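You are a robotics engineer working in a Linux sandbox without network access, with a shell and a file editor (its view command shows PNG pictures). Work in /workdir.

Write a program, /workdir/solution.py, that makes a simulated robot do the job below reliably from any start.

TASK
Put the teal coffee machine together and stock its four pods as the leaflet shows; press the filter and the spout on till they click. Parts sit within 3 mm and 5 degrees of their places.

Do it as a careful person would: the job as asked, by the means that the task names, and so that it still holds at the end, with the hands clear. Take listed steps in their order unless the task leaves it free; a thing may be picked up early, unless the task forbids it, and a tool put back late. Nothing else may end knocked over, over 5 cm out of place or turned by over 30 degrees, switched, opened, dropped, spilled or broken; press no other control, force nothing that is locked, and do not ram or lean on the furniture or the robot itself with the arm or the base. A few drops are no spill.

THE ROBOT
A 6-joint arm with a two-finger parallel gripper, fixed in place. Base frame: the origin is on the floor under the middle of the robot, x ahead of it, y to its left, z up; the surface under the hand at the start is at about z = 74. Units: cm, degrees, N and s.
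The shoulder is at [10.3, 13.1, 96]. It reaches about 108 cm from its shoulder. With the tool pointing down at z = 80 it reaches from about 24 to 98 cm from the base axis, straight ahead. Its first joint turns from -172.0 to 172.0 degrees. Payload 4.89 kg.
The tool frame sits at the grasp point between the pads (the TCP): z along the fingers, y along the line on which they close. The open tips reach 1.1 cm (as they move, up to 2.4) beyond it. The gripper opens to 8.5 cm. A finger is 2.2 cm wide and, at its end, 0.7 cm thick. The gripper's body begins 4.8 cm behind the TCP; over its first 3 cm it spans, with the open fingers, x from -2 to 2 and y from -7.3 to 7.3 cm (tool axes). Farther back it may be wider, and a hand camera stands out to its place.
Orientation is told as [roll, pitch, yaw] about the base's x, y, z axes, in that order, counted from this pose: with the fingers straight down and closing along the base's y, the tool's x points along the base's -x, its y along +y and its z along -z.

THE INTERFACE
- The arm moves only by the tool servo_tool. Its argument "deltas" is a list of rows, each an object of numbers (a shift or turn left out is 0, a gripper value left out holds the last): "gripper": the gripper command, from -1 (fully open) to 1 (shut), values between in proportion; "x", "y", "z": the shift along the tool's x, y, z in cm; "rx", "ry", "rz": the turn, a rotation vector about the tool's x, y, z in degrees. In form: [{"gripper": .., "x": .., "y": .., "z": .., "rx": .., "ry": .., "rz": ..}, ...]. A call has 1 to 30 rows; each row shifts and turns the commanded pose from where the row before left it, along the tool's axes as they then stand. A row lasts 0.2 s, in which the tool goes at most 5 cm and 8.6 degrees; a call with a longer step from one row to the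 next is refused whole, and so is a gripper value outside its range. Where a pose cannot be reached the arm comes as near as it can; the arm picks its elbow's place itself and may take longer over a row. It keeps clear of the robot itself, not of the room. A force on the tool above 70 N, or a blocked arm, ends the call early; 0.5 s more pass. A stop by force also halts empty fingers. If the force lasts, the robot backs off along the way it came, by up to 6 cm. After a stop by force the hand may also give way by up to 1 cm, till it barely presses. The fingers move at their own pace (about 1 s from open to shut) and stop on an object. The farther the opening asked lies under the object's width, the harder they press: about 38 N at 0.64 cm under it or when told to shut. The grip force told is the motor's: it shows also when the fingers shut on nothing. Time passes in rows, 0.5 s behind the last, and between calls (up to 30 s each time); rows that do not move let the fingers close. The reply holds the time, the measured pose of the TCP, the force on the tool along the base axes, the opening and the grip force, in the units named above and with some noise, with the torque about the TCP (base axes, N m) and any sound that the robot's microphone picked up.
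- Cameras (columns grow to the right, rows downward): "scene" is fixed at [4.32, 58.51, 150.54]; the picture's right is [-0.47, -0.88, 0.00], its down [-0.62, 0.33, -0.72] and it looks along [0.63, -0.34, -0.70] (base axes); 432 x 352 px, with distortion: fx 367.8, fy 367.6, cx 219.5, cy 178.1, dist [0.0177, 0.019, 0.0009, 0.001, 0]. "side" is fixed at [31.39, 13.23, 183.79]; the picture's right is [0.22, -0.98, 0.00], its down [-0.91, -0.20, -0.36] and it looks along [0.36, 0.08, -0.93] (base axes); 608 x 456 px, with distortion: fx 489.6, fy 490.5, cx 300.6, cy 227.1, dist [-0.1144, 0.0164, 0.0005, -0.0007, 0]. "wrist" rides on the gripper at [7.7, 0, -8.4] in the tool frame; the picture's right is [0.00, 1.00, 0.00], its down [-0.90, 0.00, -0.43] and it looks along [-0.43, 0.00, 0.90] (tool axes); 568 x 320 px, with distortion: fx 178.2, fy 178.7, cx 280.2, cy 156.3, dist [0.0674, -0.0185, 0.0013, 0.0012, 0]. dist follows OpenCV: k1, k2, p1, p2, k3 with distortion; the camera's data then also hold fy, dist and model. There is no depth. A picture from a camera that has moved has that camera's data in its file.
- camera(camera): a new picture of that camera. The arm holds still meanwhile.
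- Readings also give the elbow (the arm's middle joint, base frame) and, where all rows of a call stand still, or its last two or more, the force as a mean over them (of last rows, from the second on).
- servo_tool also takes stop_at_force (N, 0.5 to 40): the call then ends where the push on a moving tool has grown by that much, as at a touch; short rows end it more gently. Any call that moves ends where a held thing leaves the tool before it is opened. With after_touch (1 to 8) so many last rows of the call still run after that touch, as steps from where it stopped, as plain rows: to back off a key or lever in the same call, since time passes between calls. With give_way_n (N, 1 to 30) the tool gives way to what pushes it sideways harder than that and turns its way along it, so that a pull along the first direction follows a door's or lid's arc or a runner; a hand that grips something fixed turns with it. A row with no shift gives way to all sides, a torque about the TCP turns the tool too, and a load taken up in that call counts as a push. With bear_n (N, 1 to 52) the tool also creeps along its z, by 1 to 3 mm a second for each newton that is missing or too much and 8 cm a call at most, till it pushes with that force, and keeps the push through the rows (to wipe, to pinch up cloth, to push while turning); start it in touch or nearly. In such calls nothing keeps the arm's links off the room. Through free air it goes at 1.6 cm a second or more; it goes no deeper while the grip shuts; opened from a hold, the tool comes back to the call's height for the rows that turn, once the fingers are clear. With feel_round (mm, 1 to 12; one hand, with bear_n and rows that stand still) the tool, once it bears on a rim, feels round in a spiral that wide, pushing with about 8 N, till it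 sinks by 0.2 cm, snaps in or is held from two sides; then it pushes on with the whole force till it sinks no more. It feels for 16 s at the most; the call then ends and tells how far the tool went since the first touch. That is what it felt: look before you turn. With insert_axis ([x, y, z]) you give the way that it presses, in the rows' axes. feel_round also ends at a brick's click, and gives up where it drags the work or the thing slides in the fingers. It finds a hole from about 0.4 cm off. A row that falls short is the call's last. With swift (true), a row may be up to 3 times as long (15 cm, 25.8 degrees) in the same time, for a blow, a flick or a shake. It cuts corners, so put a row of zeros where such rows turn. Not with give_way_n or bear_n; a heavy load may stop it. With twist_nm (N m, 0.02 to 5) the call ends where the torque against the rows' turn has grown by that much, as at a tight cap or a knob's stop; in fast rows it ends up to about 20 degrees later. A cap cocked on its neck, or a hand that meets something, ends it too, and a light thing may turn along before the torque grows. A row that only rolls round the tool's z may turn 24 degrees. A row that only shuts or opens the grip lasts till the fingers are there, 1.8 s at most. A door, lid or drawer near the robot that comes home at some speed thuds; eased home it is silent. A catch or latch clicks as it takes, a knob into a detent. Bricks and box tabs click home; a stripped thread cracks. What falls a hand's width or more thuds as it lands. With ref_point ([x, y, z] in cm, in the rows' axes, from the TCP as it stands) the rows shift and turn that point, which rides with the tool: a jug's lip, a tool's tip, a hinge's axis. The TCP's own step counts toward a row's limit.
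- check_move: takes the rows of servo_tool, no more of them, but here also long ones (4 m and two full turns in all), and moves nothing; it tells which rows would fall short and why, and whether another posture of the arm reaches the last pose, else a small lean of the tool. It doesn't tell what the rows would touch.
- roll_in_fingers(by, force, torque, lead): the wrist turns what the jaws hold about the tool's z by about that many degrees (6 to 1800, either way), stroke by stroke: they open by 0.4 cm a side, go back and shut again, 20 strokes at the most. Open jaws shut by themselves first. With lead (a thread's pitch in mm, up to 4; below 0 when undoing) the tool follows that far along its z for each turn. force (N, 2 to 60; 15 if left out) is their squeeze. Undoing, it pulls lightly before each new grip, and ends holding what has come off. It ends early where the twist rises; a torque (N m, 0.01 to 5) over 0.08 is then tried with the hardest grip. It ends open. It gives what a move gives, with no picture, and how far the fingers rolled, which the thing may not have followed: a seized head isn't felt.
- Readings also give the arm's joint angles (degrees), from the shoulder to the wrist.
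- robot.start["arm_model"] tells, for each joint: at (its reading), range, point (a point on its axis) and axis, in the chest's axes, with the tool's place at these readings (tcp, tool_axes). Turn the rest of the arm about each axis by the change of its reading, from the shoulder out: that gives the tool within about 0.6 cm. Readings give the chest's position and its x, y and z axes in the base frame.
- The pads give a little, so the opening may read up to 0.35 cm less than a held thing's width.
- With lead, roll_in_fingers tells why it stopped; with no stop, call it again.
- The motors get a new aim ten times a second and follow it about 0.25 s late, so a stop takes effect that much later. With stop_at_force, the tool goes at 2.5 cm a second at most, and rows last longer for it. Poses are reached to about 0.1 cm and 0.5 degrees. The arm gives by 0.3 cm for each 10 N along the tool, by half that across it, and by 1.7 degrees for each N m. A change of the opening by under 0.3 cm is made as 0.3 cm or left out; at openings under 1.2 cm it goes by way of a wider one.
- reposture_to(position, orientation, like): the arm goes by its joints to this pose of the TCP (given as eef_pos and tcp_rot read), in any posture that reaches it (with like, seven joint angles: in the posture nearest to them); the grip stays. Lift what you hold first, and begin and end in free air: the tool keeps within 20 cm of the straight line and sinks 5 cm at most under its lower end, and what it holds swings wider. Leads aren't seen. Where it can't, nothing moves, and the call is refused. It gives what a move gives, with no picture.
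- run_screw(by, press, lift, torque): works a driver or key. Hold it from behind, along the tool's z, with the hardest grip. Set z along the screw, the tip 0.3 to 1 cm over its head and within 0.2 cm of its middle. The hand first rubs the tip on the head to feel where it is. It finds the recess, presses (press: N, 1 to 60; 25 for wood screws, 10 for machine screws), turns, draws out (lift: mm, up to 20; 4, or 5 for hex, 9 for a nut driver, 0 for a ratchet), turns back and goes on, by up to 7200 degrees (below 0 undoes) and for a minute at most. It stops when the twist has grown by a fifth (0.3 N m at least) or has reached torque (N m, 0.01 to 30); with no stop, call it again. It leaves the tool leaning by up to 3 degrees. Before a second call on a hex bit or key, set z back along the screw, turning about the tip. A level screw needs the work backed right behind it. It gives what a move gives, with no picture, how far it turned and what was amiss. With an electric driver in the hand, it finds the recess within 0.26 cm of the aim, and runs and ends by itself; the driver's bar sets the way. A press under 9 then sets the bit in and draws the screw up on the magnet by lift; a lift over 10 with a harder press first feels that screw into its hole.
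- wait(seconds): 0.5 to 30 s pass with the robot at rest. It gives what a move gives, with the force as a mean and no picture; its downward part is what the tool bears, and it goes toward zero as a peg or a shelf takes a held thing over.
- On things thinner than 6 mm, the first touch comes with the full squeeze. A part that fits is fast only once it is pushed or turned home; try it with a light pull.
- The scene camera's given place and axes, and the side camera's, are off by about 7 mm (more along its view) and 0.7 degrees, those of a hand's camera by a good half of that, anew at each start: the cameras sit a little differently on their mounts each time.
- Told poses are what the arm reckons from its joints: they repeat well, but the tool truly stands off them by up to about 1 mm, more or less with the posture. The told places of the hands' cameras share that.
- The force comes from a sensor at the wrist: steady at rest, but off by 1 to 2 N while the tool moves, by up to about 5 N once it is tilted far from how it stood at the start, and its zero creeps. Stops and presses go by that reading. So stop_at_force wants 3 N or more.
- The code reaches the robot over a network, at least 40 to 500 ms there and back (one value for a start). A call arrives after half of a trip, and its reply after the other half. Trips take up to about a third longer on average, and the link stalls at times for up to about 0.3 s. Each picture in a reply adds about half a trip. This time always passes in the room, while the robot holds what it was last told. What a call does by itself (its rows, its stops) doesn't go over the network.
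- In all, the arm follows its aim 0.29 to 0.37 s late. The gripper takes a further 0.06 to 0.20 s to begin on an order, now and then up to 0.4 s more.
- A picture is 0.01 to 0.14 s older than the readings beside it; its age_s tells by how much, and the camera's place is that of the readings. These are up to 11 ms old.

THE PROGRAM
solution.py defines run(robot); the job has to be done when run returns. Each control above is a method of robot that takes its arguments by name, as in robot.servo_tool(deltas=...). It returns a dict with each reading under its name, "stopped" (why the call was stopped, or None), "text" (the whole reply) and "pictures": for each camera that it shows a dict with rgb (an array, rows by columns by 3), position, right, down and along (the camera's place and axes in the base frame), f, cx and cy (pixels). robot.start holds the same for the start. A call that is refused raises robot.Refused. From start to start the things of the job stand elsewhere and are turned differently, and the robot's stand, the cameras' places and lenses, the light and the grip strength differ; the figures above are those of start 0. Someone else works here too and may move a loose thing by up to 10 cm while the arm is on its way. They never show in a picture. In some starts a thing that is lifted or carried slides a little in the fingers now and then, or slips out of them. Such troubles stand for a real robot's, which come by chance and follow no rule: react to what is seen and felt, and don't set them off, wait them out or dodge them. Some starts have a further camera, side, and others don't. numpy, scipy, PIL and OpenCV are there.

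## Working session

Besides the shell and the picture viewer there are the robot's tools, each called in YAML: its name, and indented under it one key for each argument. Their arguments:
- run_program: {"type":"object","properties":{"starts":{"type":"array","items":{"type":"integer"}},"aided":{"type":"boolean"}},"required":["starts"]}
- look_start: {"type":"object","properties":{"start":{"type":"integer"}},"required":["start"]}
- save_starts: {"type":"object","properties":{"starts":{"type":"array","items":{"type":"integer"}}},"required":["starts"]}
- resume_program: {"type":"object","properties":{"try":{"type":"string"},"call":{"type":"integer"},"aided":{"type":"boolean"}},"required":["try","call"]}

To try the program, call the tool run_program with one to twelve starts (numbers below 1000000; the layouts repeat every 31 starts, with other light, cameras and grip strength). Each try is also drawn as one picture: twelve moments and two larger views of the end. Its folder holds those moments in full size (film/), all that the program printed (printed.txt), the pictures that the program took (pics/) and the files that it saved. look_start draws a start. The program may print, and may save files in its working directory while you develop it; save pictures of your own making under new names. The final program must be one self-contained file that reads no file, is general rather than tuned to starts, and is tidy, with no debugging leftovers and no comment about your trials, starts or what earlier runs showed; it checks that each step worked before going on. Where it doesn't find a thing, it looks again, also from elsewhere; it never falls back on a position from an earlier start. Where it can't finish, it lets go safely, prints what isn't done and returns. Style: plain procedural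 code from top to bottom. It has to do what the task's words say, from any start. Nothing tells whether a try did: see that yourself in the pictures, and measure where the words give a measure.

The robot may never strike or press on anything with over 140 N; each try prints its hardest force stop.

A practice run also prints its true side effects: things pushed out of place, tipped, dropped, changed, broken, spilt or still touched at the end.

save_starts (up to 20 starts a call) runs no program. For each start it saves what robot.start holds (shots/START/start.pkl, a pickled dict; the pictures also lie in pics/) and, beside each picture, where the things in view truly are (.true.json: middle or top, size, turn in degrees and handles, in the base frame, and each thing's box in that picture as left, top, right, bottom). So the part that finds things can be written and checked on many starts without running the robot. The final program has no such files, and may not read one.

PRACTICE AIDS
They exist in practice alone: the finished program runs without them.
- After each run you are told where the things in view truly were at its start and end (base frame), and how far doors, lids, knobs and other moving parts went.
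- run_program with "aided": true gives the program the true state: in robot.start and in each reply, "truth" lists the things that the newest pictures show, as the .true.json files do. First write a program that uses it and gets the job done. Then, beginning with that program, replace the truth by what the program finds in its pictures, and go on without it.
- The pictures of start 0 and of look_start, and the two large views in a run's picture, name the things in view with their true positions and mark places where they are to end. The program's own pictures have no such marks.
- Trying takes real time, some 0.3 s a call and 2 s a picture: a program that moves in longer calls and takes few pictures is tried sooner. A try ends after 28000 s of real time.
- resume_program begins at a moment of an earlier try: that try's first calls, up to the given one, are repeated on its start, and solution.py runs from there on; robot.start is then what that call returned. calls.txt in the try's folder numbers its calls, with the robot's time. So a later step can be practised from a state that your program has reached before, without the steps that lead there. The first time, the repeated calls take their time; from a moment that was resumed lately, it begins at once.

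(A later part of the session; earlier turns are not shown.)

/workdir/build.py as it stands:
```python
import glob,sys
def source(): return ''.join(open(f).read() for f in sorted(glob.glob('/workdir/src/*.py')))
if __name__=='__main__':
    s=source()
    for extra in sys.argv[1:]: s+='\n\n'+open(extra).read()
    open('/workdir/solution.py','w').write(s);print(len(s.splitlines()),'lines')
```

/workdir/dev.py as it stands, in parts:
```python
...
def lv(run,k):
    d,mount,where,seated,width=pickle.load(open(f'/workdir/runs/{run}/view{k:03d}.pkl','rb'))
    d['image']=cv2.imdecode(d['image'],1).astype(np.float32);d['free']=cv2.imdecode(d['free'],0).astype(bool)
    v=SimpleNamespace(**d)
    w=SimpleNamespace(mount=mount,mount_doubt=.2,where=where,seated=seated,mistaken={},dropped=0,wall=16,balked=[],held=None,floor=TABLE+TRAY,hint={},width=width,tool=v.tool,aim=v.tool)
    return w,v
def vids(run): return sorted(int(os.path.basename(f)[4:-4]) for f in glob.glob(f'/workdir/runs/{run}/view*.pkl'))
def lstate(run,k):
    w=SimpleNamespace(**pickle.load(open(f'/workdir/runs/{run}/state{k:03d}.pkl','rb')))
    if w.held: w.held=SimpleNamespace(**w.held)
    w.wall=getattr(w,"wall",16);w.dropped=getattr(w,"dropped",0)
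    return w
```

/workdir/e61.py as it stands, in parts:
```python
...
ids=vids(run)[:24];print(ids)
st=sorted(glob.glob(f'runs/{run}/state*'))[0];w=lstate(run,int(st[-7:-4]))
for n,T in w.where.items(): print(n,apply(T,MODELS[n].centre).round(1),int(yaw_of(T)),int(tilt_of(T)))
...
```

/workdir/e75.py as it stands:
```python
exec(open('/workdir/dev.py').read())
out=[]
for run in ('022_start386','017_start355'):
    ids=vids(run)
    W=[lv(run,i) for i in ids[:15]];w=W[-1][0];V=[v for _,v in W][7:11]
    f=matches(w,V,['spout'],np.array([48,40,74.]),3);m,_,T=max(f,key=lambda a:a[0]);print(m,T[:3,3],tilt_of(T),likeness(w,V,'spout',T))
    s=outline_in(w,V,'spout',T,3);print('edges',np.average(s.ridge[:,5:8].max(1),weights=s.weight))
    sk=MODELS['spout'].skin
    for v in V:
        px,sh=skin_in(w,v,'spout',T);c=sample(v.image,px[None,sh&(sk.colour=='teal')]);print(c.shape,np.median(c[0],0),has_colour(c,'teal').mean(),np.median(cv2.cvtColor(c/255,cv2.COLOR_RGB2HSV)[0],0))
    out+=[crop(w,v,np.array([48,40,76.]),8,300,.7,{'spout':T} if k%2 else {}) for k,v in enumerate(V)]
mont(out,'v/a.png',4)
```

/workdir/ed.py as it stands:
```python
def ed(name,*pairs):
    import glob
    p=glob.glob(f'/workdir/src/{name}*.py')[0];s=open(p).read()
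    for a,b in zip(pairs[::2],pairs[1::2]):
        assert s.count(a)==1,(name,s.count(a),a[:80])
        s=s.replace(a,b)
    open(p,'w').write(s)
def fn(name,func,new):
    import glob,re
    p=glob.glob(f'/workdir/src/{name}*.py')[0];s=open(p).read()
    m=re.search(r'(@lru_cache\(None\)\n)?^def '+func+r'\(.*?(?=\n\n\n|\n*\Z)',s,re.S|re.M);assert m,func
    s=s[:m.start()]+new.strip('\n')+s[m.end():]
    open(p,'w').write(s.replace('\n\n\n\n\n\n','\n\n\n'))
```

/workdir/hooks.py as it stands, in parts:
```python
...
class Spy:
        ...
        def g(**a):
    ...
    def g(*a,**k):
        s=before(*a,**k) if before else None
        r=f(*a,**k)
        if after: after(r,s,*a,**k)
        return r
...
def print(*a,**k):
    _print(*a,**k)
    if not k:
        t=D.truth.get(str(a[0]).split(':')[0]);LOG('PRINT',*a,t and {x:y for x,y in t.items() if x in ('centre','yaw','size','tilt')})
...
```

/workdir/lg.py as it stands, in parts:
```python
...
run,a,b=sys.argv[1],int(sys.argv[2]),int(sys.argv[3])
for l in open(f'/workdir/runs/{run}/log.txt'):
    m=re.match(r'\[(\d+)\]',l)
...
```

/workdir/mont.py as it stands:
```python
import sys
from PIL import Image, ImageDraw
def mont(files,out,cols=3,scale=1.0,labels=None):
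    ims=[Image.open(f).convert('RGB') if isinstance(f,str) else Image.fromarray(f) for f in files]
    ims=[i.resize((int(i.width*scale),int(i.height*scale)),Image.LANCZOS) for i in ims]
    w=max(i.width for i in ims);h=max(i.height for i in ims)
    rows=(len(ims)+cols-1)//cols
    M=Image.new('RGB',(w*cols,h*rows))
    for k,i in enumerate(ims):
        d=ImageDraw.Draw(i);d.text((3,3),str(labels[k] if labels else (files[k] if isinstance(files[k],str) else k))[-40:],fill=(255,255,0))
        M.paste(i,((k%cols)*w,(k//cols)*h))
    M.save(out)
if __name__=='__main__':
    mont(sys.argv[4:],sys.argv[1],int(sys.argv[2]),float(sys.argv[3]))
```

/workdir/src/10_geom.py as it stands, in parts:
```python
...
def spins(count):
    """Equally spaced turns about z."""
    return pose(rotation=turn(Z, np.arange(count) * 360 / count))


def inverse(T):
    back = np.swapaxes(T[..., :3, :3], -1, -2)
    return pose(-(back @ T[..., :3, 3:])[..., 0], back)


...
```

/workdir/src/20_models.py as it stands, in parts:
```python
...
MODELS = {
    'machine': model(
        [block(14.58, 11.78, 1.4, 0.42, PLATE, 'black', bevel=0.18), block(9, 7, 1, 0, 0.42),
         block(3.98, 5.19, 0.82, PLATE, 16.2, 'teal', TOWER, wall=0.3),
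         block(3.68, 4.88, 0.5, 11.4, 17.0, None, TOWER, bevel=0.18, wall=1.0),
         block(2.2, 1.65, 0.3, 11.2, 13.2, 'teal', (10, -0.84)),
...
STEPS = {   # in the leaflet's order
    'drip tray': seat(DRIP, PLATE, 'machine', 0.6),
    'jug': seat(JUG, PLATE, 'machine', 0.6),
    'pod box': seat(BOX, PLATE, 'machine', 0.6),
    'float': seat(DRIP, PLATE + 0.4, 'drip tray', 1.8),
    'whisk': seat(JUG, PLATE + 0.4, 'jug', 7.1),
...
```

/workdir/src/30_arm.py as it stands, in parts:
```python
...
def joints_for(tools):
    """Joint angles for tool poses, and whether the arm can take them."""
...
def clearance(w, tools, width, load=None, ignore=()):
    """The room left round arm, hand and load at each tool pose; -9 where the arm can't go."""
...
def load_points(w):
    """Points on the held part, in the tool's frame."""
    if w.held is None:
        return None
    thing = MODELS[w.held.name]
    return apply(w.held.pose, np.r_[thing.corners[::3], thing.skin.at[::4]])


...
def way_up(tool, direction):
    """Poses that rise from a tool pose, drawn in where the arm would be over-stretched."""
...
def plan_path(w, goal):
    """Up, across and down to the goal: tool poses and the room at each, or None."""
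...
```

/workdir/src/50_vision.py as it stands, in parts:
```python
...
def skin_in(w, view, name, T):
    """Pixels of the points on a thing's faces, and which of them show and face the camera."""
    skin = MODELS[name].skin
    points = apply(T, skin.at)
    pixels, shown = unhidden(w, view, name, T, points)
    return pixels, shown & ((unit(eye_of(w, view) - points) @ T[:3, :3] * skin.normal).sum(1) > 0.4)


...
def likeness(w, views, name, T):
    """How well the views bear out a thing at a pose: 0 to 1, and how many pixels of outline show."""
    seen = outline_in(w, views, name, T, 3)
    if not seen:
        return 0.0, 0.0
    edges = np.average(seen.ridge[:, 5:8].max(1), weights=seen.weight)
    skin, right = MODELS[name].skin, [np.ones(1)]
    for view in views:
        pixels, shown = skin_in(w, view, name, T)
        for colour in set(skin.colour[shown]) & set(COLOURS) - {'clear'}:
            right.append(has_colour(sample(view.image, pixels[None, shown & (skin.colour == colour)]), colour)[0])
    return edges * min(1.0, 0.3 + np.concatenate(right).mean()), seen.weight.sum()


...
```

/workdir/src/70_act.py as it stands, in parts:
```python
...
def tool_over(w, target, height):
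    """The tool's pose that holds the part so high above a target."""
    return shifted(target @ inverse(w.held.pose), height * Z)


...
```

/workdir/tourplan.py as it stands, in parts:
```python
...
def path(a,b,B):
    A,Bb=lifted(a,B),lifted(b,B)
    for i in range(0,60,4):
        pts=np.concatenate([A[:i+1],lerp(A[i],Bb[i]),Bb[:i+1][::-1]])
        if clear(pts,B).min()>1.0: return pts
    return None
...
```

View /workdir/v/a.png

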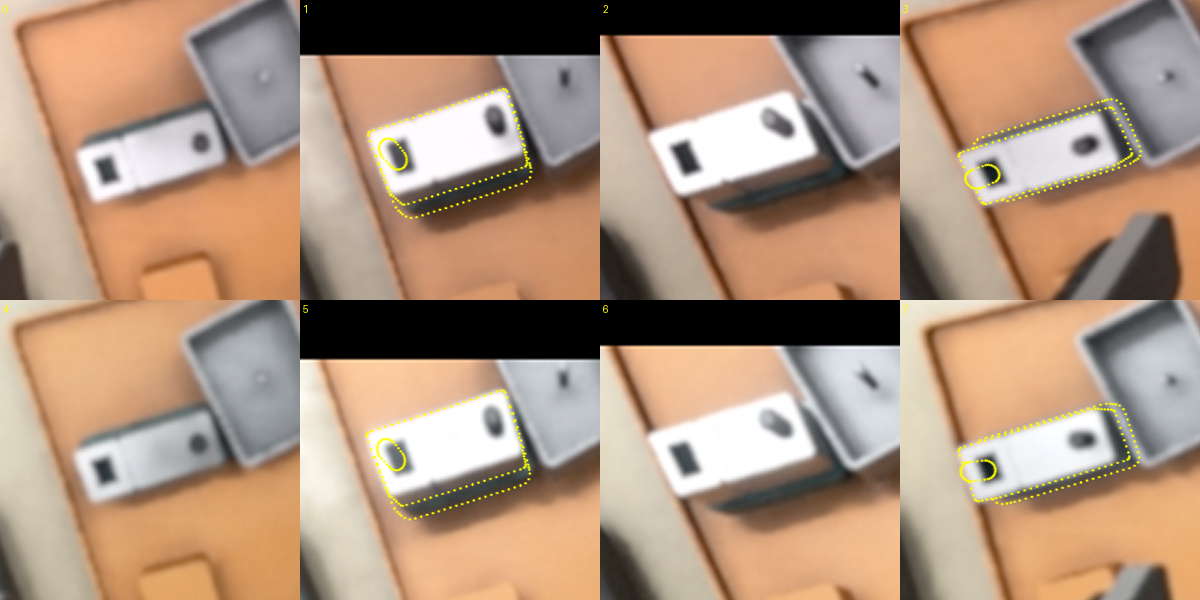

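```bash
cd /workdir && export OMP_NUM_THREADS=1 && cat > p.py <<'E'
from ed import *
ed('50','''    skin, right = MODELS[name].skin, [np.ones(1)]
    for view in views:
        pixels, shown = skin_in(w, view, name, T)
''','''    skin, right, visible = MODELS[name].skin, [np.ones(1)], 1
    for view in views:
        pixels, shown = skin_in(w, view, name, T)
        visible += shown.sum()
''','''    return edges * min(1.0, 0.3 + np.concatenate(right).mean()), seen.weight.sum()
''','''    right = np.concatenate(right)
    wrong = max(0.7 - right.mean(), 0) * min(2.5 * len(right) / visible, 1)
    return edges * (1 - wrong), seen.weight.sum()
''')
E
python3 p.py; python3 e75.py | grep -v '^(1'; cat > e76.py <<'E'
exec(open('/workdir/dev.py').read())
for run,k in (('022_start403',303),('022_start403',330),('022_start395',222),('022_start401',None)):
    if k is None: k=[int(l[1:l.index(']')]) for l in open(f'runs/{run}/log.txt') if 'no way' in l][0]
    ids=vids(run);a=max(i for i in ids if i<=k);b=min(i for i in ids if i>k)
    w,v=lv(run,a);w2,v2=lv(run,b);w.where=w2.where;w.wall=lstate(run,max(int(os.path.basename(f)[5:-4]) for f in glob.glob(f'runs/{run}/state*') if int(os.path.basename(f)[5:-4])<k)).wall
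    w.held=SimpleNamespace(name='tank',pose=inverse(v2.tool)@v2.load['tank'],width=5.8);w.width=5.8
    w.aim=way_up(v.tool,Z)[5]
    print(run,'start',w.aim[:3,3],np.degrees(joints_for(w.aim)[0]).round(),'gap',clearance(w,w.aim[None],5.8,load_points(w)))
    for place in STEPS['tank'].place@spins(2):
        goal=tool_over(w,w.where['machine']@place,2.1)
        print('  goal',goal[:3,3],np.degrees(joints_for(goal)[0]).round(),'gap',clearance(w,goal[None],5.8,load_points(w)),'path',plan_path(w,goal) is not None)
        for T in (w.aim,goal):
            for d in (Z,-T[:3,2]):
                t=way_up(T,d);g=clearance(w,t,5.8,load_points(w));print('     ',len(t),t[-1][:3,3],g[::3].round(1))
E
python3 e76.py
```

```text
0.15729279393408888 [48.13 40.1  77.18] 179.88643136091164 (np.float64(0.4219633703760145), np.float64(1199.7334665814801))
edges 0.6099884991446013
0.1565121173985967 [48.2  40.03 77.13] 179.52023802066518 (np.float64(0.439750973239027), np.float64(1189.6792414355834))
edges 0.61390977452181
022_start403 start [21.96 33.45 90.4 ] [ 43.  -9. 136. 126.  90. 133.] gap [2.56]
  goal [66.9  12.36 91.68] [ -1.  23.  97. 120.  90. -41.] gap [1.6] path False
      5 [21.96 33.45 92.8 ] [2.6 4.4]
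      5 [21.97 33.47 92.8 ] [2.6 4.4]
      42 [ 66.9   12.36 116.28] [1.6 3.3 3.6 3.6 3.6 3.6 3.6 3.7 4.3 5.3 4.8 3.3 1.9 0.8]
      42 [ 66.85  12.34 116.28] [1.6 3.3 3.6 3.6 3.6 3.6 3.6 3.7 4.3 5.3 4.8 3.3 2.  0.9]
  goal [67.09 12.62 91.68] [ -1.  23.  96. 119.  90. 139.] gap [1.6] path True
      5 [21.96 33.45 92.8 ] [2.6 4.4]
      5 [21.97 33.47 92.8 ] [2.6 4.4]
      42 [ 67.09  12.62 116.28] [1.6 3.2 3.6 3.6 3.6 3.6 3.6 3.7 4.4 5.3 4.6 3.  1.6 0.4]
      42 [ 67.11  12.63 116.28] [1.6 3.2 3.6 3.6 3.6 3.6 3.6 3.7 4.4 5.3 4.6 3.  1.5 0.4]
022_start403 start [21.22 33.56 90.39] [ 45. -10. 136. 127.  90. 104.] gap [2.56]
  goal [67.05 12.57 91.66] [ -1.  23.  96. 120.  90. 139.] gap [1.6] path True
      4 [21.22 33.56 92.19] [2.6 4.4]
      4 [21.21 33.57 92.19] [2.6 4.4]
      42 [ 67.05  12.57 116.26] [1.6 3.2 3.6 3.6 3.6 3.6 3.6 3.7 4.3 5.3 4.6 3.1 1.6 0.4]
      42 [ 67.02  12.64 116.26] [1.6 3.2 3.6 3.6 3.6 3.5 3.5 3.6 4.2 5.3 4.6 3.  1.6 0.4]
  goal [67.02 12.42 91.66] [ -1.  23.  96. 119.  89. -41.] gap [1.6] path False
      4 [21.22 33.56 92.19] [2.6 4.4]
      4 [21.21 33.57 92.19] [2.6 4.4]
      42 [ 67.02  12.42 116.26] [1.6 3.3 3.6 3.6 3.6 3.6 3.6 3.7 4.3 5.3 4.8 3.3 1.9 0.7]
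      42 [ 67.02  12.33 116.26] [1.6 3.3 3.6 3.7 3.7 3.7 3.7 3.8 4.4 5.4 4.8 3.3 1.9 0.8]
022_start395 start [104.07  -0.01  91.36] [-14.  71.  20. 107.  65. 125.] gap [2.63]
  goal [73.11 26.48 92.14] [  5.  28. 101. 153.  72. 145.] gap [1.6] path True
      45 [ 96.77  -0.01 116.32] [2.6 2.6 2.6 3.3 3.9 4.3 5.  6.  6.  6.  6.  6.  4.9 3.6 2.4]
      46 [ 96.42  -3.02 116.16] [2.6 3.2 3.9 4.8 6.  6.  6.  6.  6.  6.  6.  6.  6.  5.3 4.4 3.7]
      41 [ 73.11  26.48 116.14] [1.6 3.4 3.6 3.6 3.6 3.6 3.6 3.7 4.3 5.3 6.  4.9 3.1 1.4]
      43 [ 69.83  23.38 116.12] [1.6 3.2 2.8 1.9 1.4 2.2 3.5 3.6 3.9 4.6 5.8 6.  6.  5.  3.9]
  goal [73.89 27.11 92.14] [ 16.  56.  37.  66. 103. -25.] gap [1.6] path False
      45 [ 96.77  -0.01 116.32] [2.6 2.6 2.6 3.3 3.9 4.3 5.  6.  6.  6.  6.  6.  4.9 3.6 2.4]
      46 [ 96.42  -3.02 116.16] [2.6 3.2 3.9 4.8 6.  6.  6.  6.  6.  6.  6.  6.  6.  5.3 4.4 3.7]
      44 [ 67.73  24.65 116.2 ] [ 1.6  3.3  3.6  3.6  3.6  3.6  3.3  2.6  2.6  2.4  2.2  0.9 -0.6 -2.2 -3.7]
      46 [ 67.09  25.98 116.11] [ 1.6  3.2  3.6  3.6  3.4  3.3  3.   3.   2.8  2.6  2.5  2.   0.4 -1.1 -2.7 -4.2]
022_start401 start [104.01   0.04  91.42] [-14.  70.  21. 108.  65. 125.] gap [2.59]
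  goal [70.66 23.56 92.27] [  1.  24. 106. 153.  69. 139.] gap [1.6] path True
      45 [ 96.85   0.04 116.39] [2.6 3.4 4.8 6.  6.  6.  6.  6.  6.  6.  6.  6.  4.9 3.6 2.5]
      46 [ 96.46  -2.99 116.25] [2.6 3.5 4.4 5.6 5.4 4.9 4.9 5.3 6.  6.  6.  6.  6.  5.4 4.5 4. ]
      41 [ 70.66  23.56 116.27] [1.6 3.4 3.6 3.6 3.6 3.6 3.6 3.7 4.3 5.3 6.  6.  5.4 4.3]
      43 [ 67.5   20.31 116.25] [1.6 3.2 2.8 1.9 1.4 2.2 3.4 3.7 3.9 4.6 5.8 6.  6.  6.  6. ]
  goal [71.3  24.09 92.27] [ 14.  49.  51.  73. 105. -29.] gap [1.6] path False
      45 [ 96.85   0.04 116.39] [2.6 3.4 4.8 6.  6.  6.  6.  6.  6.  6.  6.  6.  4.9 3.6 2.5]
      46 [ 96.46  -2.99 116.25] [2.6 3.5 4.4 5.6 5.4 4.9 4.9 5.3 6.  6.  6.  6.  6.  5.4 4.5 4. ]
      42 [ 68.69  23.13 116.08] [ 1.6  3.3  3.6  3.6  3.6  3.6  3.6  3.5  3.3  3.   1.8  0.  -1.5 -3. ]
      46 [ 67.8   24.69 116.19] [ 1.6  3.2  3.6  3.6  3.6  3.6  3.3  2.6  2.3  2.2  2.1  1.8  0.3 -1.2 -2.7 -4.2]
```

```bash
cd /workdir && wc -l src/*.py && cat src/60_plan.py
```

```text
   27 src/00_head.py
  173 src/10_geom.py
  147 src/20_models.py
  283 src/30_arm.py
  108 src/40_camera.py
  264 src/50_vision.py
  287 src/55_find.py
  204 src/60_plan.py
  396 src/70_act.py
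 1889 total

# ---------------------------------------------------------------- choosing a grasp

PAD = 1.1           # half the width of a finger pad


def variants(name, T):
    """The poses that a part's symmetry makes alike.  A round part gets one with a level x axis."""
    turns = MODELS[name].turns
    roll = np.degrees(np.arctan2(-T[2, 0], T[2, 1])) if turns == ROUND and abs(T[2, 2]) < 0.95 else 0.0
    return T @ pose(rotation=turn(Z, roll)) @ spins(turns)


def flat_face(solid, across):
    """Points in a block's middle plane over which its face towards across is flat."""
    axes = [np.linspace(-h, h, 1 + 2 * int(h / step + 0.5)) if not a and h > 0 else [0]
            for h, step, a in zip(solid.half - 0.08, (0.25, 0.25, 0.1), across)]
    points = solid.centre + np.stack(np.meshgrid(*axes), -1).reshape(-1, 3)
    return points[distance_to(solid, points + across * solid.half) < 0.004]


def pad_places(face, across, tilts):
    """Ways to lay a pad on a face: its tip, the direction it points, and the points it covers."""
    for tilt in tilts:
        inward = turn(across, tilt) @ -(X if across[2] else Z)
        sideways = np.cross(across, inward)
        aside, ahead = face @ sideways, face @ inward
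        for offset in 0.6 * np.arange(-12, 13) + aside.mean():
            under = np.abs(aside - offset) < PAD - 0.25
            for depth in (0.7, 1.0, 1.4, 1.9, 2.5) if under.any() else ():
                tip = ahead[under].min() + depth
                yield offset * sideways + tip * inward, inward, face[under & (ahead < tip - 0.15)]


def skewed(tools, degrees):
    """Tool poses turned about the upright through the middle of their pads."""
    middle = tools[..., :3, 3] + tools[..., :3, 2]
    return pose(middle) @ pose(rotation=turn(Z, degrees)) @ pose(-middle) @ tools


def own_room(thing, tools, width, opening):
    """The room between the part and the open hand, where the tips will be once it shuts."""
    balls = hand_balls(round(opening, 1))
    centres = apply(tools, balls[:, :3] + (tip_depth(width) - tip_depth(opening)) * Z)
    return gap_to(thing.blocks, np.eye(4), centres, balls[:, 3])


@lru_cache(None)
def grasps_of(name):
    """The grasps of a part, in groups of one width: tool poses in the part's frame, and costs."""
    thing, groups = MODELS[name], []
    for solid, across, penalty in thing.holds:
        width = round(2 * solid.half @ across, 2)
        if width > WIDEST - 0.45:
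            continue
        lopsided = thing.turns == 1 or solid.centre[:2].any()
        tilts = np.arange(-172.5 if lopsided else 0, 181, 7.5)
        tools, costs = [], []
        for tip, inward, patch in pad_places(flat_face(solid, across), across,
                                             [0] if across[2] and thing.turns == ROUND else tilts):
            middle = patch.mean(0)
            spread = length(patch - middle).mean()
            lever = length((middle - thing.balance) * [1, 1, 0.1])
            if name == 'spout':     # it would swivel if pressed on beside its hole
                lever = 2.5 * length((middle - SPOUT_HOLE)[:2])
            for y in (across, -across) if spread > 0.17 else ():
                tools.append(pose(tip - tip_depth(width) * inward + across * (solid.centre @ across),
                                  np.c_[np.cross(y, inward), y, inward]))
                costs.append(0.6 / spread + 0.35 * lever + penalty + 3 * (width > 7) + 10 * (width > 7.7))
        tools, costs = np.array(tools), np.array(costs)
        clean = own_room(thing, tools, width, width) > -0.22
        tools, costs = tools[clean], costs[clean]
        for skew in (0, 7, -7, 14, -14, 20, -20) if name == 'tank' and not penalty else (0,):
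            opening = min(width + 1.8 + abs(skew) / 10, WIDEST)
            room = own_room(thing, skewed(tools, skew), width, opening)
            total = costs + 2 * (0.4 - room).clip(0) + abs(skew) / 3
            groups.append(SimpleNamespace(width=width, opening=opening, skew=skew,
                                          tools=tools[room > 0.2], costs=total[room > 0.2]))
    return groups


@lru_cache(None)
def landings(name):
    """Poses on a surface at z = 0 from which a part settles safely when it is let go.

    Their costs favour those that leave it upright, then those from which it has little to tip."""
    thing, poses, costs = MODELS[name], [], []
    axes = turn(Z, np.arange(0, 360, 45)) @ X
    for rest in resting_poses(name)[:-1 if name == 'spout' else None]:
        corners = apply(rest, thing.corners) - apply(rest, thing.balance)
        rolls = thing.turns == ROUND and abs(rest[2, 2]) < 0.9
        frail = (corners[:, 2].min() < -0.75 * thing.radius or rolls) and rest[2, 2] < 0.9
        alike = [rest] if abs(rest[2, 2]) > 0.999 else variants(name, rest)[::1 + thing.turns // ROUND]
        for lean, axis in [(0, X)] + [(lean, axis) for lean in range(10, 70, 10) for axis in axes]:
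            lifts = -(turn(axis, np.arange(0, lean + 16, 5.0))[:, 2] @ corners.T).min(1)
            if lean == 0 or (np.diff(lifts) > 0).all():
                leaning = pose(rotation=turn(axis, lean))
                middle, low = apply(leaning @ rest, thing.centre), apply(leaning @ rest, thing.corners)[:, 2].min()
                poses += list(shifted(leaning, -np.r_[middle[:2], low]) @ alike)
                costs += [(tilt_of(rest) / 28) ** 2 + lean / 8 + 8 * frail] * len(alike)
    return np.array(poses), np.array(costs)


def landing_costs(name, grasps, opening):
    """The cost of each landing for each grasp; infinite where the hand would meet the table."""
    poses, costs = landings(name)
    balls, table = hand_balls(round(opening, 1)), []
    for T, cost in zip(poses, costs):
        upward = (T @ grasps)[:, 2]
        lowest = (upward[:, :3] @ balls[:, :3].T - balls[:, 3]).min(1) + upward[:, 3]
        table.append(np.where((lowest > 0.25) & (upward[:, 2] < -0.3), cost + 5 * (1 + upward[:, 2]), np.inf))
    return np.transpose(table)


def posture_cost(tools):
    """How awkward the arm stands at tool poses; infinite where it can't take them."""
    joints, able = joints_for(tools)
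    q = np.degrees(joints)
    cost = ((1 + tools[..., 2, 2]) * 4 + np.hypot(tools[..., 0, 2], tools[..., 1, 2])
            + (25 - q[..., 2]).clip(0) / 12 + (np.abs(q[..., 5]) - 135).clip(0) / 20
            + (np.abs(q[..., 4] - 90) - 45).clip(0) / 15)
    return np.where(able, cost, np.inf)


def crowding(w, name, stops, opening, cost):
    """Add to cost for tight room at each of the stops; infinite where there is none."""
    gaps = np.where(np.isfinite(cost), 9.0, -9.0)
    for tools in stops:
        alive = gaps > 0.15
        gaps[alive] = np.minimum(gaps[alive], clearance(w, tools[alive], opening, ignore=[name]))
    return np.where(gaps > 0.15, cost + 2.5 * (1.2 - gaps).clip(0) ** 2, np.inf)


def finger_tips(tools, group):
    return apply(tools, [(0, side * group.opening / 2, tip_depth(group.width)) for side in (-1, 1)])


def plan_move(w, name, direct):
    """The best grasp that takes a part to its seat (direct) or else to a landing; None if none."""
    thing, rise = MODELS[name], STEPS[name].depth + 1.2
    starts = variants(name, w.where[name])
    places = STEPS[name].place @ spins(thing.turns)
    best = SimpleNamespace(cost=np.inf)
    for group in grasps_of(name):
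        if group.costs.min() > best.cost:
            continue
        picks = skewed(starts @ group.tools[:, None], group.skew)
        pick_cost = posture_cost(picks)
        for tool, tips in w.balked:
            apart = length(finger_tips(picks, group)[..., None, :] - tips).min((-1, -2))
            pick_cost += 2 * (apart < 2) + 3 * (apart < 2) * (angle_between(picks, tool) < 25)
        puts = w.where['machine'] @ places @ group.tools[:, None]
        release = min(group.width + 1, WIDEST)
        put_cost = posture_cost(puts) if direct else landing_costs(name, group.tools, release)
        bound = group.costs + pick_cost.min(1) + put_cost.min(1)
        for batch in np.array_split(np.argsort(bound), 1 + pick_cost.size // 250):
            batch = batch[bound[batch] < best.cost]
            if not len(batch):
                break
            closing = tip_depth(group.width) - tip_depth(group.opening)
            a = crowding(w, name, [picks[batch] @ pose(k * Z) for k in (closing, -2, -4.5)],
                         group.opening, pick_cost[batch])
            if group.skew:
                turned = (picks[batch] @ inverse(group.tools[batch, None])).reshape(-1, 4, 4)
                room = room_for(w, apply(turned, thing.skin.at), 0.0, [name])
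                a[room.reshape(a.shape) < 0.3] = np.inf
            total = group.costs[batch, None] + a.min(1, keepdims=True) + put_cost[batch]
            if direct:
                stops = [shifted(puts[batch], k * Z) for k in (0, rise / 2, rise, rise + 3)]
                total = crowding(w, name, stops, release - 0.2, total)
            i, j = np.unravel_index(total.argmin(), total.shape)
            if total[i, j] < best.cost:
                best = SimpleNamespace(cost=total[i, j], group=group, grasp=group.tools[batch[i]],
                                       pick=picks[batch[i], a[i].argmin()], place=places[j] if direct else None)
    return best if np.isfinite(best.cost) else None


def bare_spots(w, name, shun=None):
    """A few spots within easy reach where pictures show a bare surface with room for the part."""
    size = MODELS[name].radius
    spots = table_spots(w, 2, size + 4)
    room = room_for(w, (spots + 2 * Z)[:, None], size + 4, [name])
    cost = (np.abs(length((spots - SHOULDER)[:, :2]) - 60).clip(8) / 2 - room
            + length(spots - w.where.get(name, w.tool)[:3, 3]) / 8)
    if shun is not None:
        cost += (size + 16 - length(spots - shun)).clip(0)
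    centre = spots[cost.argmin()]
    views = look_round(w, centre, 30, [85, 70, 70])
    if not views:
        raise Trouble('no bare spot can be seen')
    for view in views if w.held else ():
        corners = project(w, view, apply(view.load[name], MODELS[name].corners))[0].astype(np.int32)
        view.free = cv2.fillConvexPoly(view.free.astype(np.uint8), cv2.convexHull(corners), 0) > 0
    images, trusts = flat_pictures(w, views, level_grid(centre, 90, 0.3, TABLE))
    rough = 0.5 * (1 - trusts.sum(0))
    for image, trust in zip(images, trusts):
        edges = np.abs(edge_field(cv2.GaussianBlur(image, (0, 0), 0.7)))
        rough += trust * (12 * (edges - 0.4).clip(0) + ~has_colour(image, 'table'))
    steps = np.arange(-45, 46) * 0.3
    cone = (size + 3.5 - np.hypot(steps, steps[:, None])).clip(0)
    rough = cv2.filter2D(np.pad(rough, 1, constant_values=1), -1, cone / cone.sum(),
                         borderType=cv2.BORDER_REPLICATE)
    x, y = (np.rint((spots - centre)[:, :2] / 0.3).astype(int) + 91).clip(0, 182).T
    return spots[np.argsort(cost + 150 * rough[y, x])[:4]]
```

```bash
cd /workdir && cat src/70_act.py | head -420
```

```text
# ---------------------------------------------------------------- handling the parts


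def levelled(T):
    """A pose that is nearly upright, made quite upright."""
    return pose(T[:3, 3], swing(T[:3, 2], Z) @ T[:3, :3]) if tilt_of(T) < 3 else T


def confirm(w, name, views):
    """Refit a loose part to the views; False if the newest one doesn't show it there."""
    T = levelled(w.where[name])
    lean = 0.3 if tilt_of(T) < 1 and name != 'spout' else 2.0
    spread = [0.25, 0.25, 0.15, lean, lean, 2.5]
    T = refine(w, views, name, T, spread)
    score, pixels = likeness(w, views[-1:], name, T)
    if score < 0.3 and pixels > 20:
        return False
    for shift in np.kron(np.arange(1.2, 5, 0.8)[:, None], [X, -X, Y, -Y]) if score < 0.6 and pixels > 150 else ():
        slid = refine(w, views[-1:], name, T @ pose(shift), spread)     # its sides would still fit
        if (np.array(likeness(w, views[-1:], name, slid)) > [score + 0.25, 0.6 * pixels]).all():
            return False
    w.where[name] = T
    return True


def study(w, name):
    """Look at a part from its ends and sides, to tell how it leans and which end is which."""
    thing, T = MODELS[name], w.where[name]
    along = unit(T[:3, 1 if name == 'spout' else 2] * [1, 1, 0] + 1e-3)
    views = []
    for bearing in (90, 0, -90, 180):
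        side = unit(turn(Z, bearing) @ along + 0.85 * Z)
        with suppress(OutOfReach):
            views.append(look_at(w, apply(T, thing.centre), 13 + thing.radius, 40, side=side, ignore=[name]))
    w.where[name] = best_fit(w, views, name, T)
    return views


def locate(w, name):
    """Look at a part afresh, and for it if it isn't where it was.  Returns views that show it."""
    thing, views = MODELS[name], []
    if name in w.where:
        w.hint[name] = apply(w.where[name], thing.centre)
        for elevation in (72, 55):
            with suppress(OutOfReach):
                views = [look_at(w, w.hint[name], 17 + thing.radius, elevation, views, ignore=[name])]
                review(w, views[0], [name])
                if confirm(w, name, views):
                    break
        else:
            del w.where[name]
    if name not in w.where:
        views = search(w, name, w.hint[name])
        if not views:
            raise Trouble(f'the {name} was not found')
    w.dropped = 0
    if name == 'spout' or tilt_of(w.where[name]) > 8:
        views = study(w, name) or views
        if likeness(w, views, name, w.where[name])[0] < 0.25:
            w.mistaken[name] = apply(w.where.pop(name), thing.centre)
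            raise Trouble(f'something else was taken for the {name}')
    corners = apply(w.where[name], thing.corners)
    w.floor = np.clip(corners[:, 2].min(), TABLE, TABLE + TRAY)
    w.wall = np.clip(apply(inverse(bench(w)), corners)[:, 1].max(), w.wall, WALL_GAP[1])
    return views


def fit_held(w, view, aside, down, swivel):
    """The held part's pose in the hand, fitted to a view within these doubts, and its likeness."""
    name, (_, y, z) = w.held.name, view.tool[:3, :3].T
    downward = unit(0.05 * z - Z + y[2] * y)
    T = refine(w, [view], name, view.tool @ w.held.pose, [aside, 0.03, down, 0.2, swivel, 0.2],
               np.c_[np.cross(y, downward), y, downward], apply(inverse(w.held.pose), Z))
    return inverse(view.tool) @ T, *likeness(w, [view], name, T)


def check_hold(w, view):
    """Follow the held part if it has slid in the fingers, most likely downward and swivelling."""
    best, score, _ = fit_held(w, view, 0.03, 0.03, 0.2)
    for aside, down, swivel in ((0.04, 0.4, 4), (0.08, 1.0, 12), (0.6, 0.6, 8)):
        slid, better, pixels = fit_held(w, view, aside, down, swivel)
        if better > max(score + 0.045 + 40 * aside / (pixels + 1), 0.35):
            best, score = slid, better
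    w.held.slid |= length((best - w.held.pose)[:3, 3]) > 0.15
    w.held.pose = best
    view.load = {w.held.name: view.tool @ best}


def pick_up(w, name, plan, views):
    """Close the fingers on a part, after a last look at it from just short of the grasp."""
    group, relative = plan.group, inverse(w.where[name]) @ plan.pick
    w.balked.append((plan.pick, finger_tips(plan.pick, group)))
    set_opening(w, group.opening)
    if not travel(w, plan.pick @ pose(-4.5 * Z)):
        raise Trouble(f'there is no way to the {name}')
    if not confirm(w, name, views + [look(w)]):
        raise Trouble(f'the {name} is no longer where it was')
    goal = w.where[name] @ relative
    for back, stride in ((3.5, 0.5), (0, 0.4)):
        slide(w, goal @ pose(-back * Z), stride, stop_at_force=7, settle=0 if back else 1)
        if length(w.tool[:3, 3] - apply(goal, -back * Z)) > 0.4:
            raise Trouble(f'the fingers met something on their way to the {name}')
    set_opening(w, 0)
    view, skew = look(w), abs(group.skew)
    T = refine(w, [view], name, skewed(goal, -group.skew / 2) @ inverse(plan.grasp),
               [0.12 + skew / 100] * 2 + [0.08, 0.4, 0.4, 0.7 + skew / 2], pivot=apply(plan.grasp, Z))
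    if not -0.6 < w.width - group.width < 0.45 + skew / 12:
        set_opening(w, group.opening)
        rise(w, 5)
        del w.where[name]
        raise Trouble(f'the fingers did not close on the {name}')
    del w.where[name], w.balked[-1]
    w.held = SimpleNamespace(name=name, width=w.width, pose=inverse(w.tool) @ T, slid=False)
    w.floor = TABLE + TRAY
    rise(w, 3)


def rise(w, height):
    """Lift the hand by about that much, by the way with the most room."""
    ways = [way_up(w.aim, direction)[:int(height / 0.6) + 1] for direction in (Z, -w.aim[:3, 2])]
    tools = max(ways, key=lambda way: len(way) * clearance(w, way, w.width, load_points(w)).clip(-1, 1).mean()
                + len(way) + (way is ways[0]))
    servo(w, tools[1:] if len(tools) > 1 else tools)


def let_go(w):
    """Open the fingers a little and draw them clear."""
    name, width = w.held.name, w.held.width
    T, w.held = w.tool @ w.held.pose, None
    set_opening(w, width + 1.0)
    w.where[name], w.aim = T, w.tool
    rise(w, 5)


def tool_over(w, target, height):
    """The tool's pose that holds the part so high above a target."""
    return shifted(target @ inverse(w.held.pose), height * Z)


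def height_over(w, target):
    return (w.tool @ w.held.pose)[2, 3] - target[2, 3]


def set_down(w, spots):
    """Put the held part on one of these spots of the table, as upright as the grasp allows."""
    name, release = w.held.name, min(w.held.width + 1, WIDEST)
    poses, sites = landings(name)[0], (pose(spots + TRAY * Z)[:, None] @ spins(12)).reshape(-1, 4, 4)
    for _ in range(3):
        costs = landing_costs(name, inverse(w.held.pose)[None], release)[0]
        good = np.argsort(costs)[:12]
        targets = sites @ poses[good, None]
        tools = tool_over(w, targets, 0)
        cost = (costs[good, None] + posture_cost(tools) + angle_between(tools, w.tool) / 120
                + np.arange(len(sites)) // 12 * 0.3)
        cost = crowding(w, name, [tools, shifted(tools, 3 * Z), tools @ pose(-4 * Z)], release, cost)
        target = targets.reshape(-1, 4, 4)[cost.argmin()]
        if np.isinf(cost.min()) or not travel(w, tool_over(w, target, 2)):
            break
        before = w.held.pose
        check_hold(w, look(w))
        if angle_between(before, w.held.pose) < 5:
            slide(w, tool_over(w, target, -0.9), 0.12, stop_at_force=4)
            return let_go(w)
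    raise Trouble(f'the {name} could not be set down')


def follow_machine(w, views):
    """Refit the machine to the views; if the newest shows it gone, find it and return False."""
    T = refine(w, views, 'machine', w.where['machine'], [0.15, 0.15, 0.08, 0.1, 0.1, 0.4])
    score, pixels = likeness(w, views[-1:], 'machine', T)
    if score > 0.25 or pixels < 100:
        note_place(w, 'machine', T)
        return True
    if not search(w, 'machine', T[:3, 3]):
        raise Trouble('the machine was not found')
    return False


def hover(w, name, place):
    """Bring the held part just over its place, and check on part and machine there."""
    for _ in range(3):
        seat = w.where['machine'] @ place
        if not travel(w, tool_over(w, seat, STEPS[name].depth + 1.5), feeling=10):
            raise Trouble(f'there is no way to the place of the {name}')
        view = look(w)
        check_hold(w, view)
        if follow_machine(w, [view]):
            if clearance(w, tool_over(w, w.where['machine'] @ place, 0)[None], w.width)[0] < 0:
                raise Trouble(f'the {name} no longer sits in the fingers as planned')
            return
    raise Trouble('the machine does not stay in its place')


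def ease_off(w):
    """Back away from a push until the hand barely presses."""
    if length(np.array(w.reply['force'])) > 6:
        servo(w, [shifted(w.aim, 0.025 * np.array(w.reply['force']))])
        w.aim = w.tool


def lower_in(w, step, seat):
    """Lower the held part till it touches, work it in if need be, and tell whether it is home."""
    def home(within):
        ease_off(w)
        return w.clicked if step.click else height_over(w, seat) < within

    def press():
        if height_over(w, seat) > step.depth - 4:   # deeper in, the part doesn't show
            check_hold(w, look(w))
        deeper = shifted(w.aim, -np.clip(height_over(w, seat) + 1.0, 0.5, 2.6) * Z)
        slide(w, deeper, 0.1, stop_at_force=28 if step.click else 12, settle=1)

    w.clicked = False
    slide(w, tool_over(w, seat, step.depth + 0.7), 0.3)
    for height, stride in ((step.depth - 0.8, 0.1), (1.5, 0.35), (-0.5, 0.1)):
        if height < height_over(w, seat):
            if not slide(w, tool_over(w, seat, height), stride, stop_at_force=5, settle=0):
                break
    beside_hole = step.click and height_over(w, seat) > 0.7
    if not home(0.1) and not beside_hole:
        press()
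    if not home(0.12) or w.held.slid and step.depth < 1:   # a low rim is hard to tell by height
        servo(w, [w.aim] * 3, bear_n=10, feel_round=4, insert_axis=(-w.tool[2, :3]).tolist())
        if step.click and not home(0):
            press()
    return home(0.25)


def put_in(w, name, place):
    """Seat the held part in its place on the machine."""
    try:
        for _ in range(3):
            hover(w, name, place)
            if lower_in(w, STEPS[name], w.where['machine'] @ place):
                return let_go(w)
            height = height_over(w, w.where['machine'] @ place)
            rise(w, STEPS[name].depth + 2 - height)
            if height < -1:     # it has given way in the fingers
                break
        raise Trouble(f'the {name} does not go in')
    except Trouble:
        seat = w.where['machine'] @ place
        if not w.held and length((w.hint[name] - seat[:3, 3])[:2]) < 3:
            w.where[name] = seat    # it slipped right over its place, so look there first
        raise


def sits_right(w, name, place):
    """Whether pictures from two sides show the part in its place; if not, note where it is."""
    thing, step, views = MODELS[name], STEPS[name], [look(w)]
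    top = apply(w.where['machine'] @ place, thing.corners[:, 2].max() * Z)
    with suppress(OutOfReach):
        views.append(look_at(w, top, 20, 75 if step.depth > 3 else 50, views, ignore=[name]))
    follow_machine(w, views)
    seat = w.where['machine'] @ place
    flipped = nudged(seat, np.r_[0, 0, 0, 180 * seat[:3, 0]], thing.centre)
    if markings(w, views, name, flipped) > markings(w, views, name, seat) + 0.1 and not step.click:
        w.where[name] = flipped
        return False
    lean = np.clip(14 / thing.radius, 2, 6)
    T = w.where[name] = refine(w, views, name, seat, [0.25, 0.25, 0.25, lean, lean, 3])
    score, pixels = likeness(w, views, name, refine(w, views, name, seat, [0.04, 0.04, 0.06, 0.3, 0.3, 0.5]))
    if pixels < 60:
        return True
    points = outline_in(w, views, name, seat, 1).points
    off = np.percentile(length(points - apply(T @ inverse(seat), points)), 75)
    allowed = 1.0 if step.click else 0.5 if step.depth > 1 else 0.3
    return score > 0.15 and (off < allowed or likeness(w, views, name, T)[0] < score + 0.04)


def drag_out(w, name):
    """Bear on a part with the shut fingers and draw it to where it has more room."""
    thing, T = MODELS[name], w.where[name]
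    points, middle = apply(T, thing.skin.at), apply(T, thing.balance)
    shifts = 8 * turn(Z, np.arange(0, 360, 30)) @ X
    now, *later = [room_for(w, points + k * shifts[:, None], 0.0, [name]) for k in (0, 0.2, 0.5, 1)]
    merit = (later[-1] - 10 * (now.clip(0, 0.5) - np.min(later, 0)).clip(0)
             - np.abs(length((middle + shifts - SHOULDER)[:, :2]) - 60) / 4
             + np.random.random(len(shifts)))       # so that a blocked way isn't tried for ever
    top = points[(thing.skin.normal @ T[2, :3] > 0.8) & ~hidden(middle + 99 * Z, points, w.where)]
    top = top[np.argsort(length((top - middle)[:, :2]))[:15:3]]
    bearing, lean, roll = np.mgrid[0:360:45, 0:41:20, 0:360:45].reshape(3, -1)
    hands = pose(rotation=turn(Z, bearing) @ turn(Y, 180 - lean) @ turn(Z, roll)) @ pose(-tip_depth(0) * Z)
    tools = (pose(top)[:, None] @ hands).reshape(-1, 4, 4)
    cost = posture_cost(tools) + np.repeat(length((top - middle)[:, :2]), len(hands))
    cost = crowding(w, None, [shifted(tools, k * Z) for k in (1.2, 4)], 0, cost)
    set_opening(w, 0)
    for shift in shifts[np.argsort(-merit)[:4]]:
        total = crowding(w, name, [shifted(tools, k * shift) for k in (0, 0.5, 1)], 0, cost)
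        if np.isfinite(total).any() and travel(w, shifted(tools[total.argmin()], 2 * Z)):
            slide(w, shifted(w.aim, -2.8 * Z), 0.15, stop_at_force=4)
            start = w.tool
            slide(w, shifted(w.aim, shift), 0.4, bear_n=7, give_way_n=12, insert_axis=(-w.tool[2, :3]).tolist())
            w.where[name] = shifted(T, (w.tool - start)[:3, 3] * [1, 1, 0])
            return rise(w, 4)


def make_room(w, name):
    """Free a part for a grasp: set its nearest neighbour aside if that can help, else drag it out."""
    def gap(other):
        return length(apply(w.where[other], MODELS[other].centre) - middle) - MODELS[other].radius

    middle = apply(w.where[name], MODELS[name].centre)
    loose = [part for part in STEPS if part in w.where and part not in [name, *w.seated]]
    cleared = SimpleNamespace(**{**vars(w), 'where': {k: T for k, T in w.where.items() if k not in loose}})
    if loose and plan_move(cleared, name, direct=False):
        other = min(loose, key=gap)
        views = locate(w, other)
        plan = plan_move(w, other, direct=False)
        if plan:
            spots = bare_spots(w, other, shun=middle)
            pick_up(w, other, plan, views)
            return set_down(w, spots)
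    drag_out(w, name)


def install(w, name):
    """One go at a part: to its place if a single grasp allows it, else to a stopover."""
    views = locate(w, name)
    plan = plan_move(w, name, direct=True)
    if plan is None or plan.cost > 9 and tilt_of(w.where[name]) > 15:
        plan = plan_move(w, name, direct=False) or plan
    if plan is None:
        make_room(w, name)
        raise Trouble(f'no grasp on the {name} can be reached')
    spots = bare_spots(w, name) if plan.place is None else None
    pick_up(w, name, plan, views)
    if plan.place is None:
        return set_down(w, spots)
    put_in(w, name, plan.place)
    if not sits_right(w, name, plan.place):
        raise Trouble(f'the {name} does not sit right')
    w.seated[name] = plan.place
    note_place(w, 'machine', w.where['machine'])


def look_over(w):
    """Check that the uncovered parts still sit in their places; those that don't are loose again."""
    views = look_round(w, apply(w.where['machine'], 8 * Z), 28, [85, 65, 65])
    follow_machine(w, views)
    covered = ['brew unit', 'whisk', 'float', 'filter'] + [step.on for step in STEPS.values()]
    for name, place in list(w.seated.items()):
        if name not in covered and not STEPS[name].click:
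            T = refine(w, views, name, w.where[name], [0.08, 0.08, 0.08, 0.5, 0.5, 0.5])
            if likeness(w, views, name, T)[0] < 0.4 and not sits_right(w, name, place):
                print(f'{name}: it has left its place')
                del w.seated[name]


def assemble(w):
    """Install the parts in the leaflet's order, starting a part afresh after any trouble."""
    for name in [name for name in STEPS if name not in w.seated]:
        troubled, w.balked = False, []
        for _ in range(12):
            try:
                if troubled:
                    rise(w, 5)
                    follow_machine(w, look_round(w, apply(w.where['machine'], 4 * Z), 34, [80]))
                if w.held:
                    set_down(w, bare_spots(w, w.held.name))
                troubled = False
                install(w, name)
            except (Trouble, w.robot.Refused) as trouble:
                print(f'{name}: {trouble}; trying again')
                troubled = True
            if name in w.seated:
                break
        else:
            raise Trouble(f'the {name} could not be put in')


def run(robot):
    w = SimpleNamespace(robot=robot, held=None, where={}, seated={}, hint={}, mistaken={}, balked=[],
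                        clicked=False, dropped=0, floor=TABLE + 27, wall=WALL_GAP[0], mount_doubt=0.5)
    note_reply(w, robot.start)
    w.aim = w.tool
    picture = robot.start['pictures']['wrist']
    axes = Rotation.from_matrix(np.transpose([picture[key] for key in ('right', 'down', 'along')]))
    w.mount = inverse(w.tool) @ pose(picture['position'], axes.as_matrix())
    try:
        survey(w)
        for _ in range(3):
            assemble(w)
            look_over(w)
            if len(w.seated) == len(STEPS):
                break
    except (Trouble, robot.Refused) as trouble:
        print(f'Giving up: {trouble}')
    with suppress(Trouble, robot.Refused):
        if w.held:
            slide(w, shifted(w.aim, (TABLE - w.aim[2, 3]) * Z), 0.3, stop_at_force=4)
            let_go(w)
        rise(w, 12)
    missing = [name for name in STEPS if name not in w.seated]
    print('Not done: ' + ', '.join(missing) if missing else 'The machine is put together and stocked.')
```

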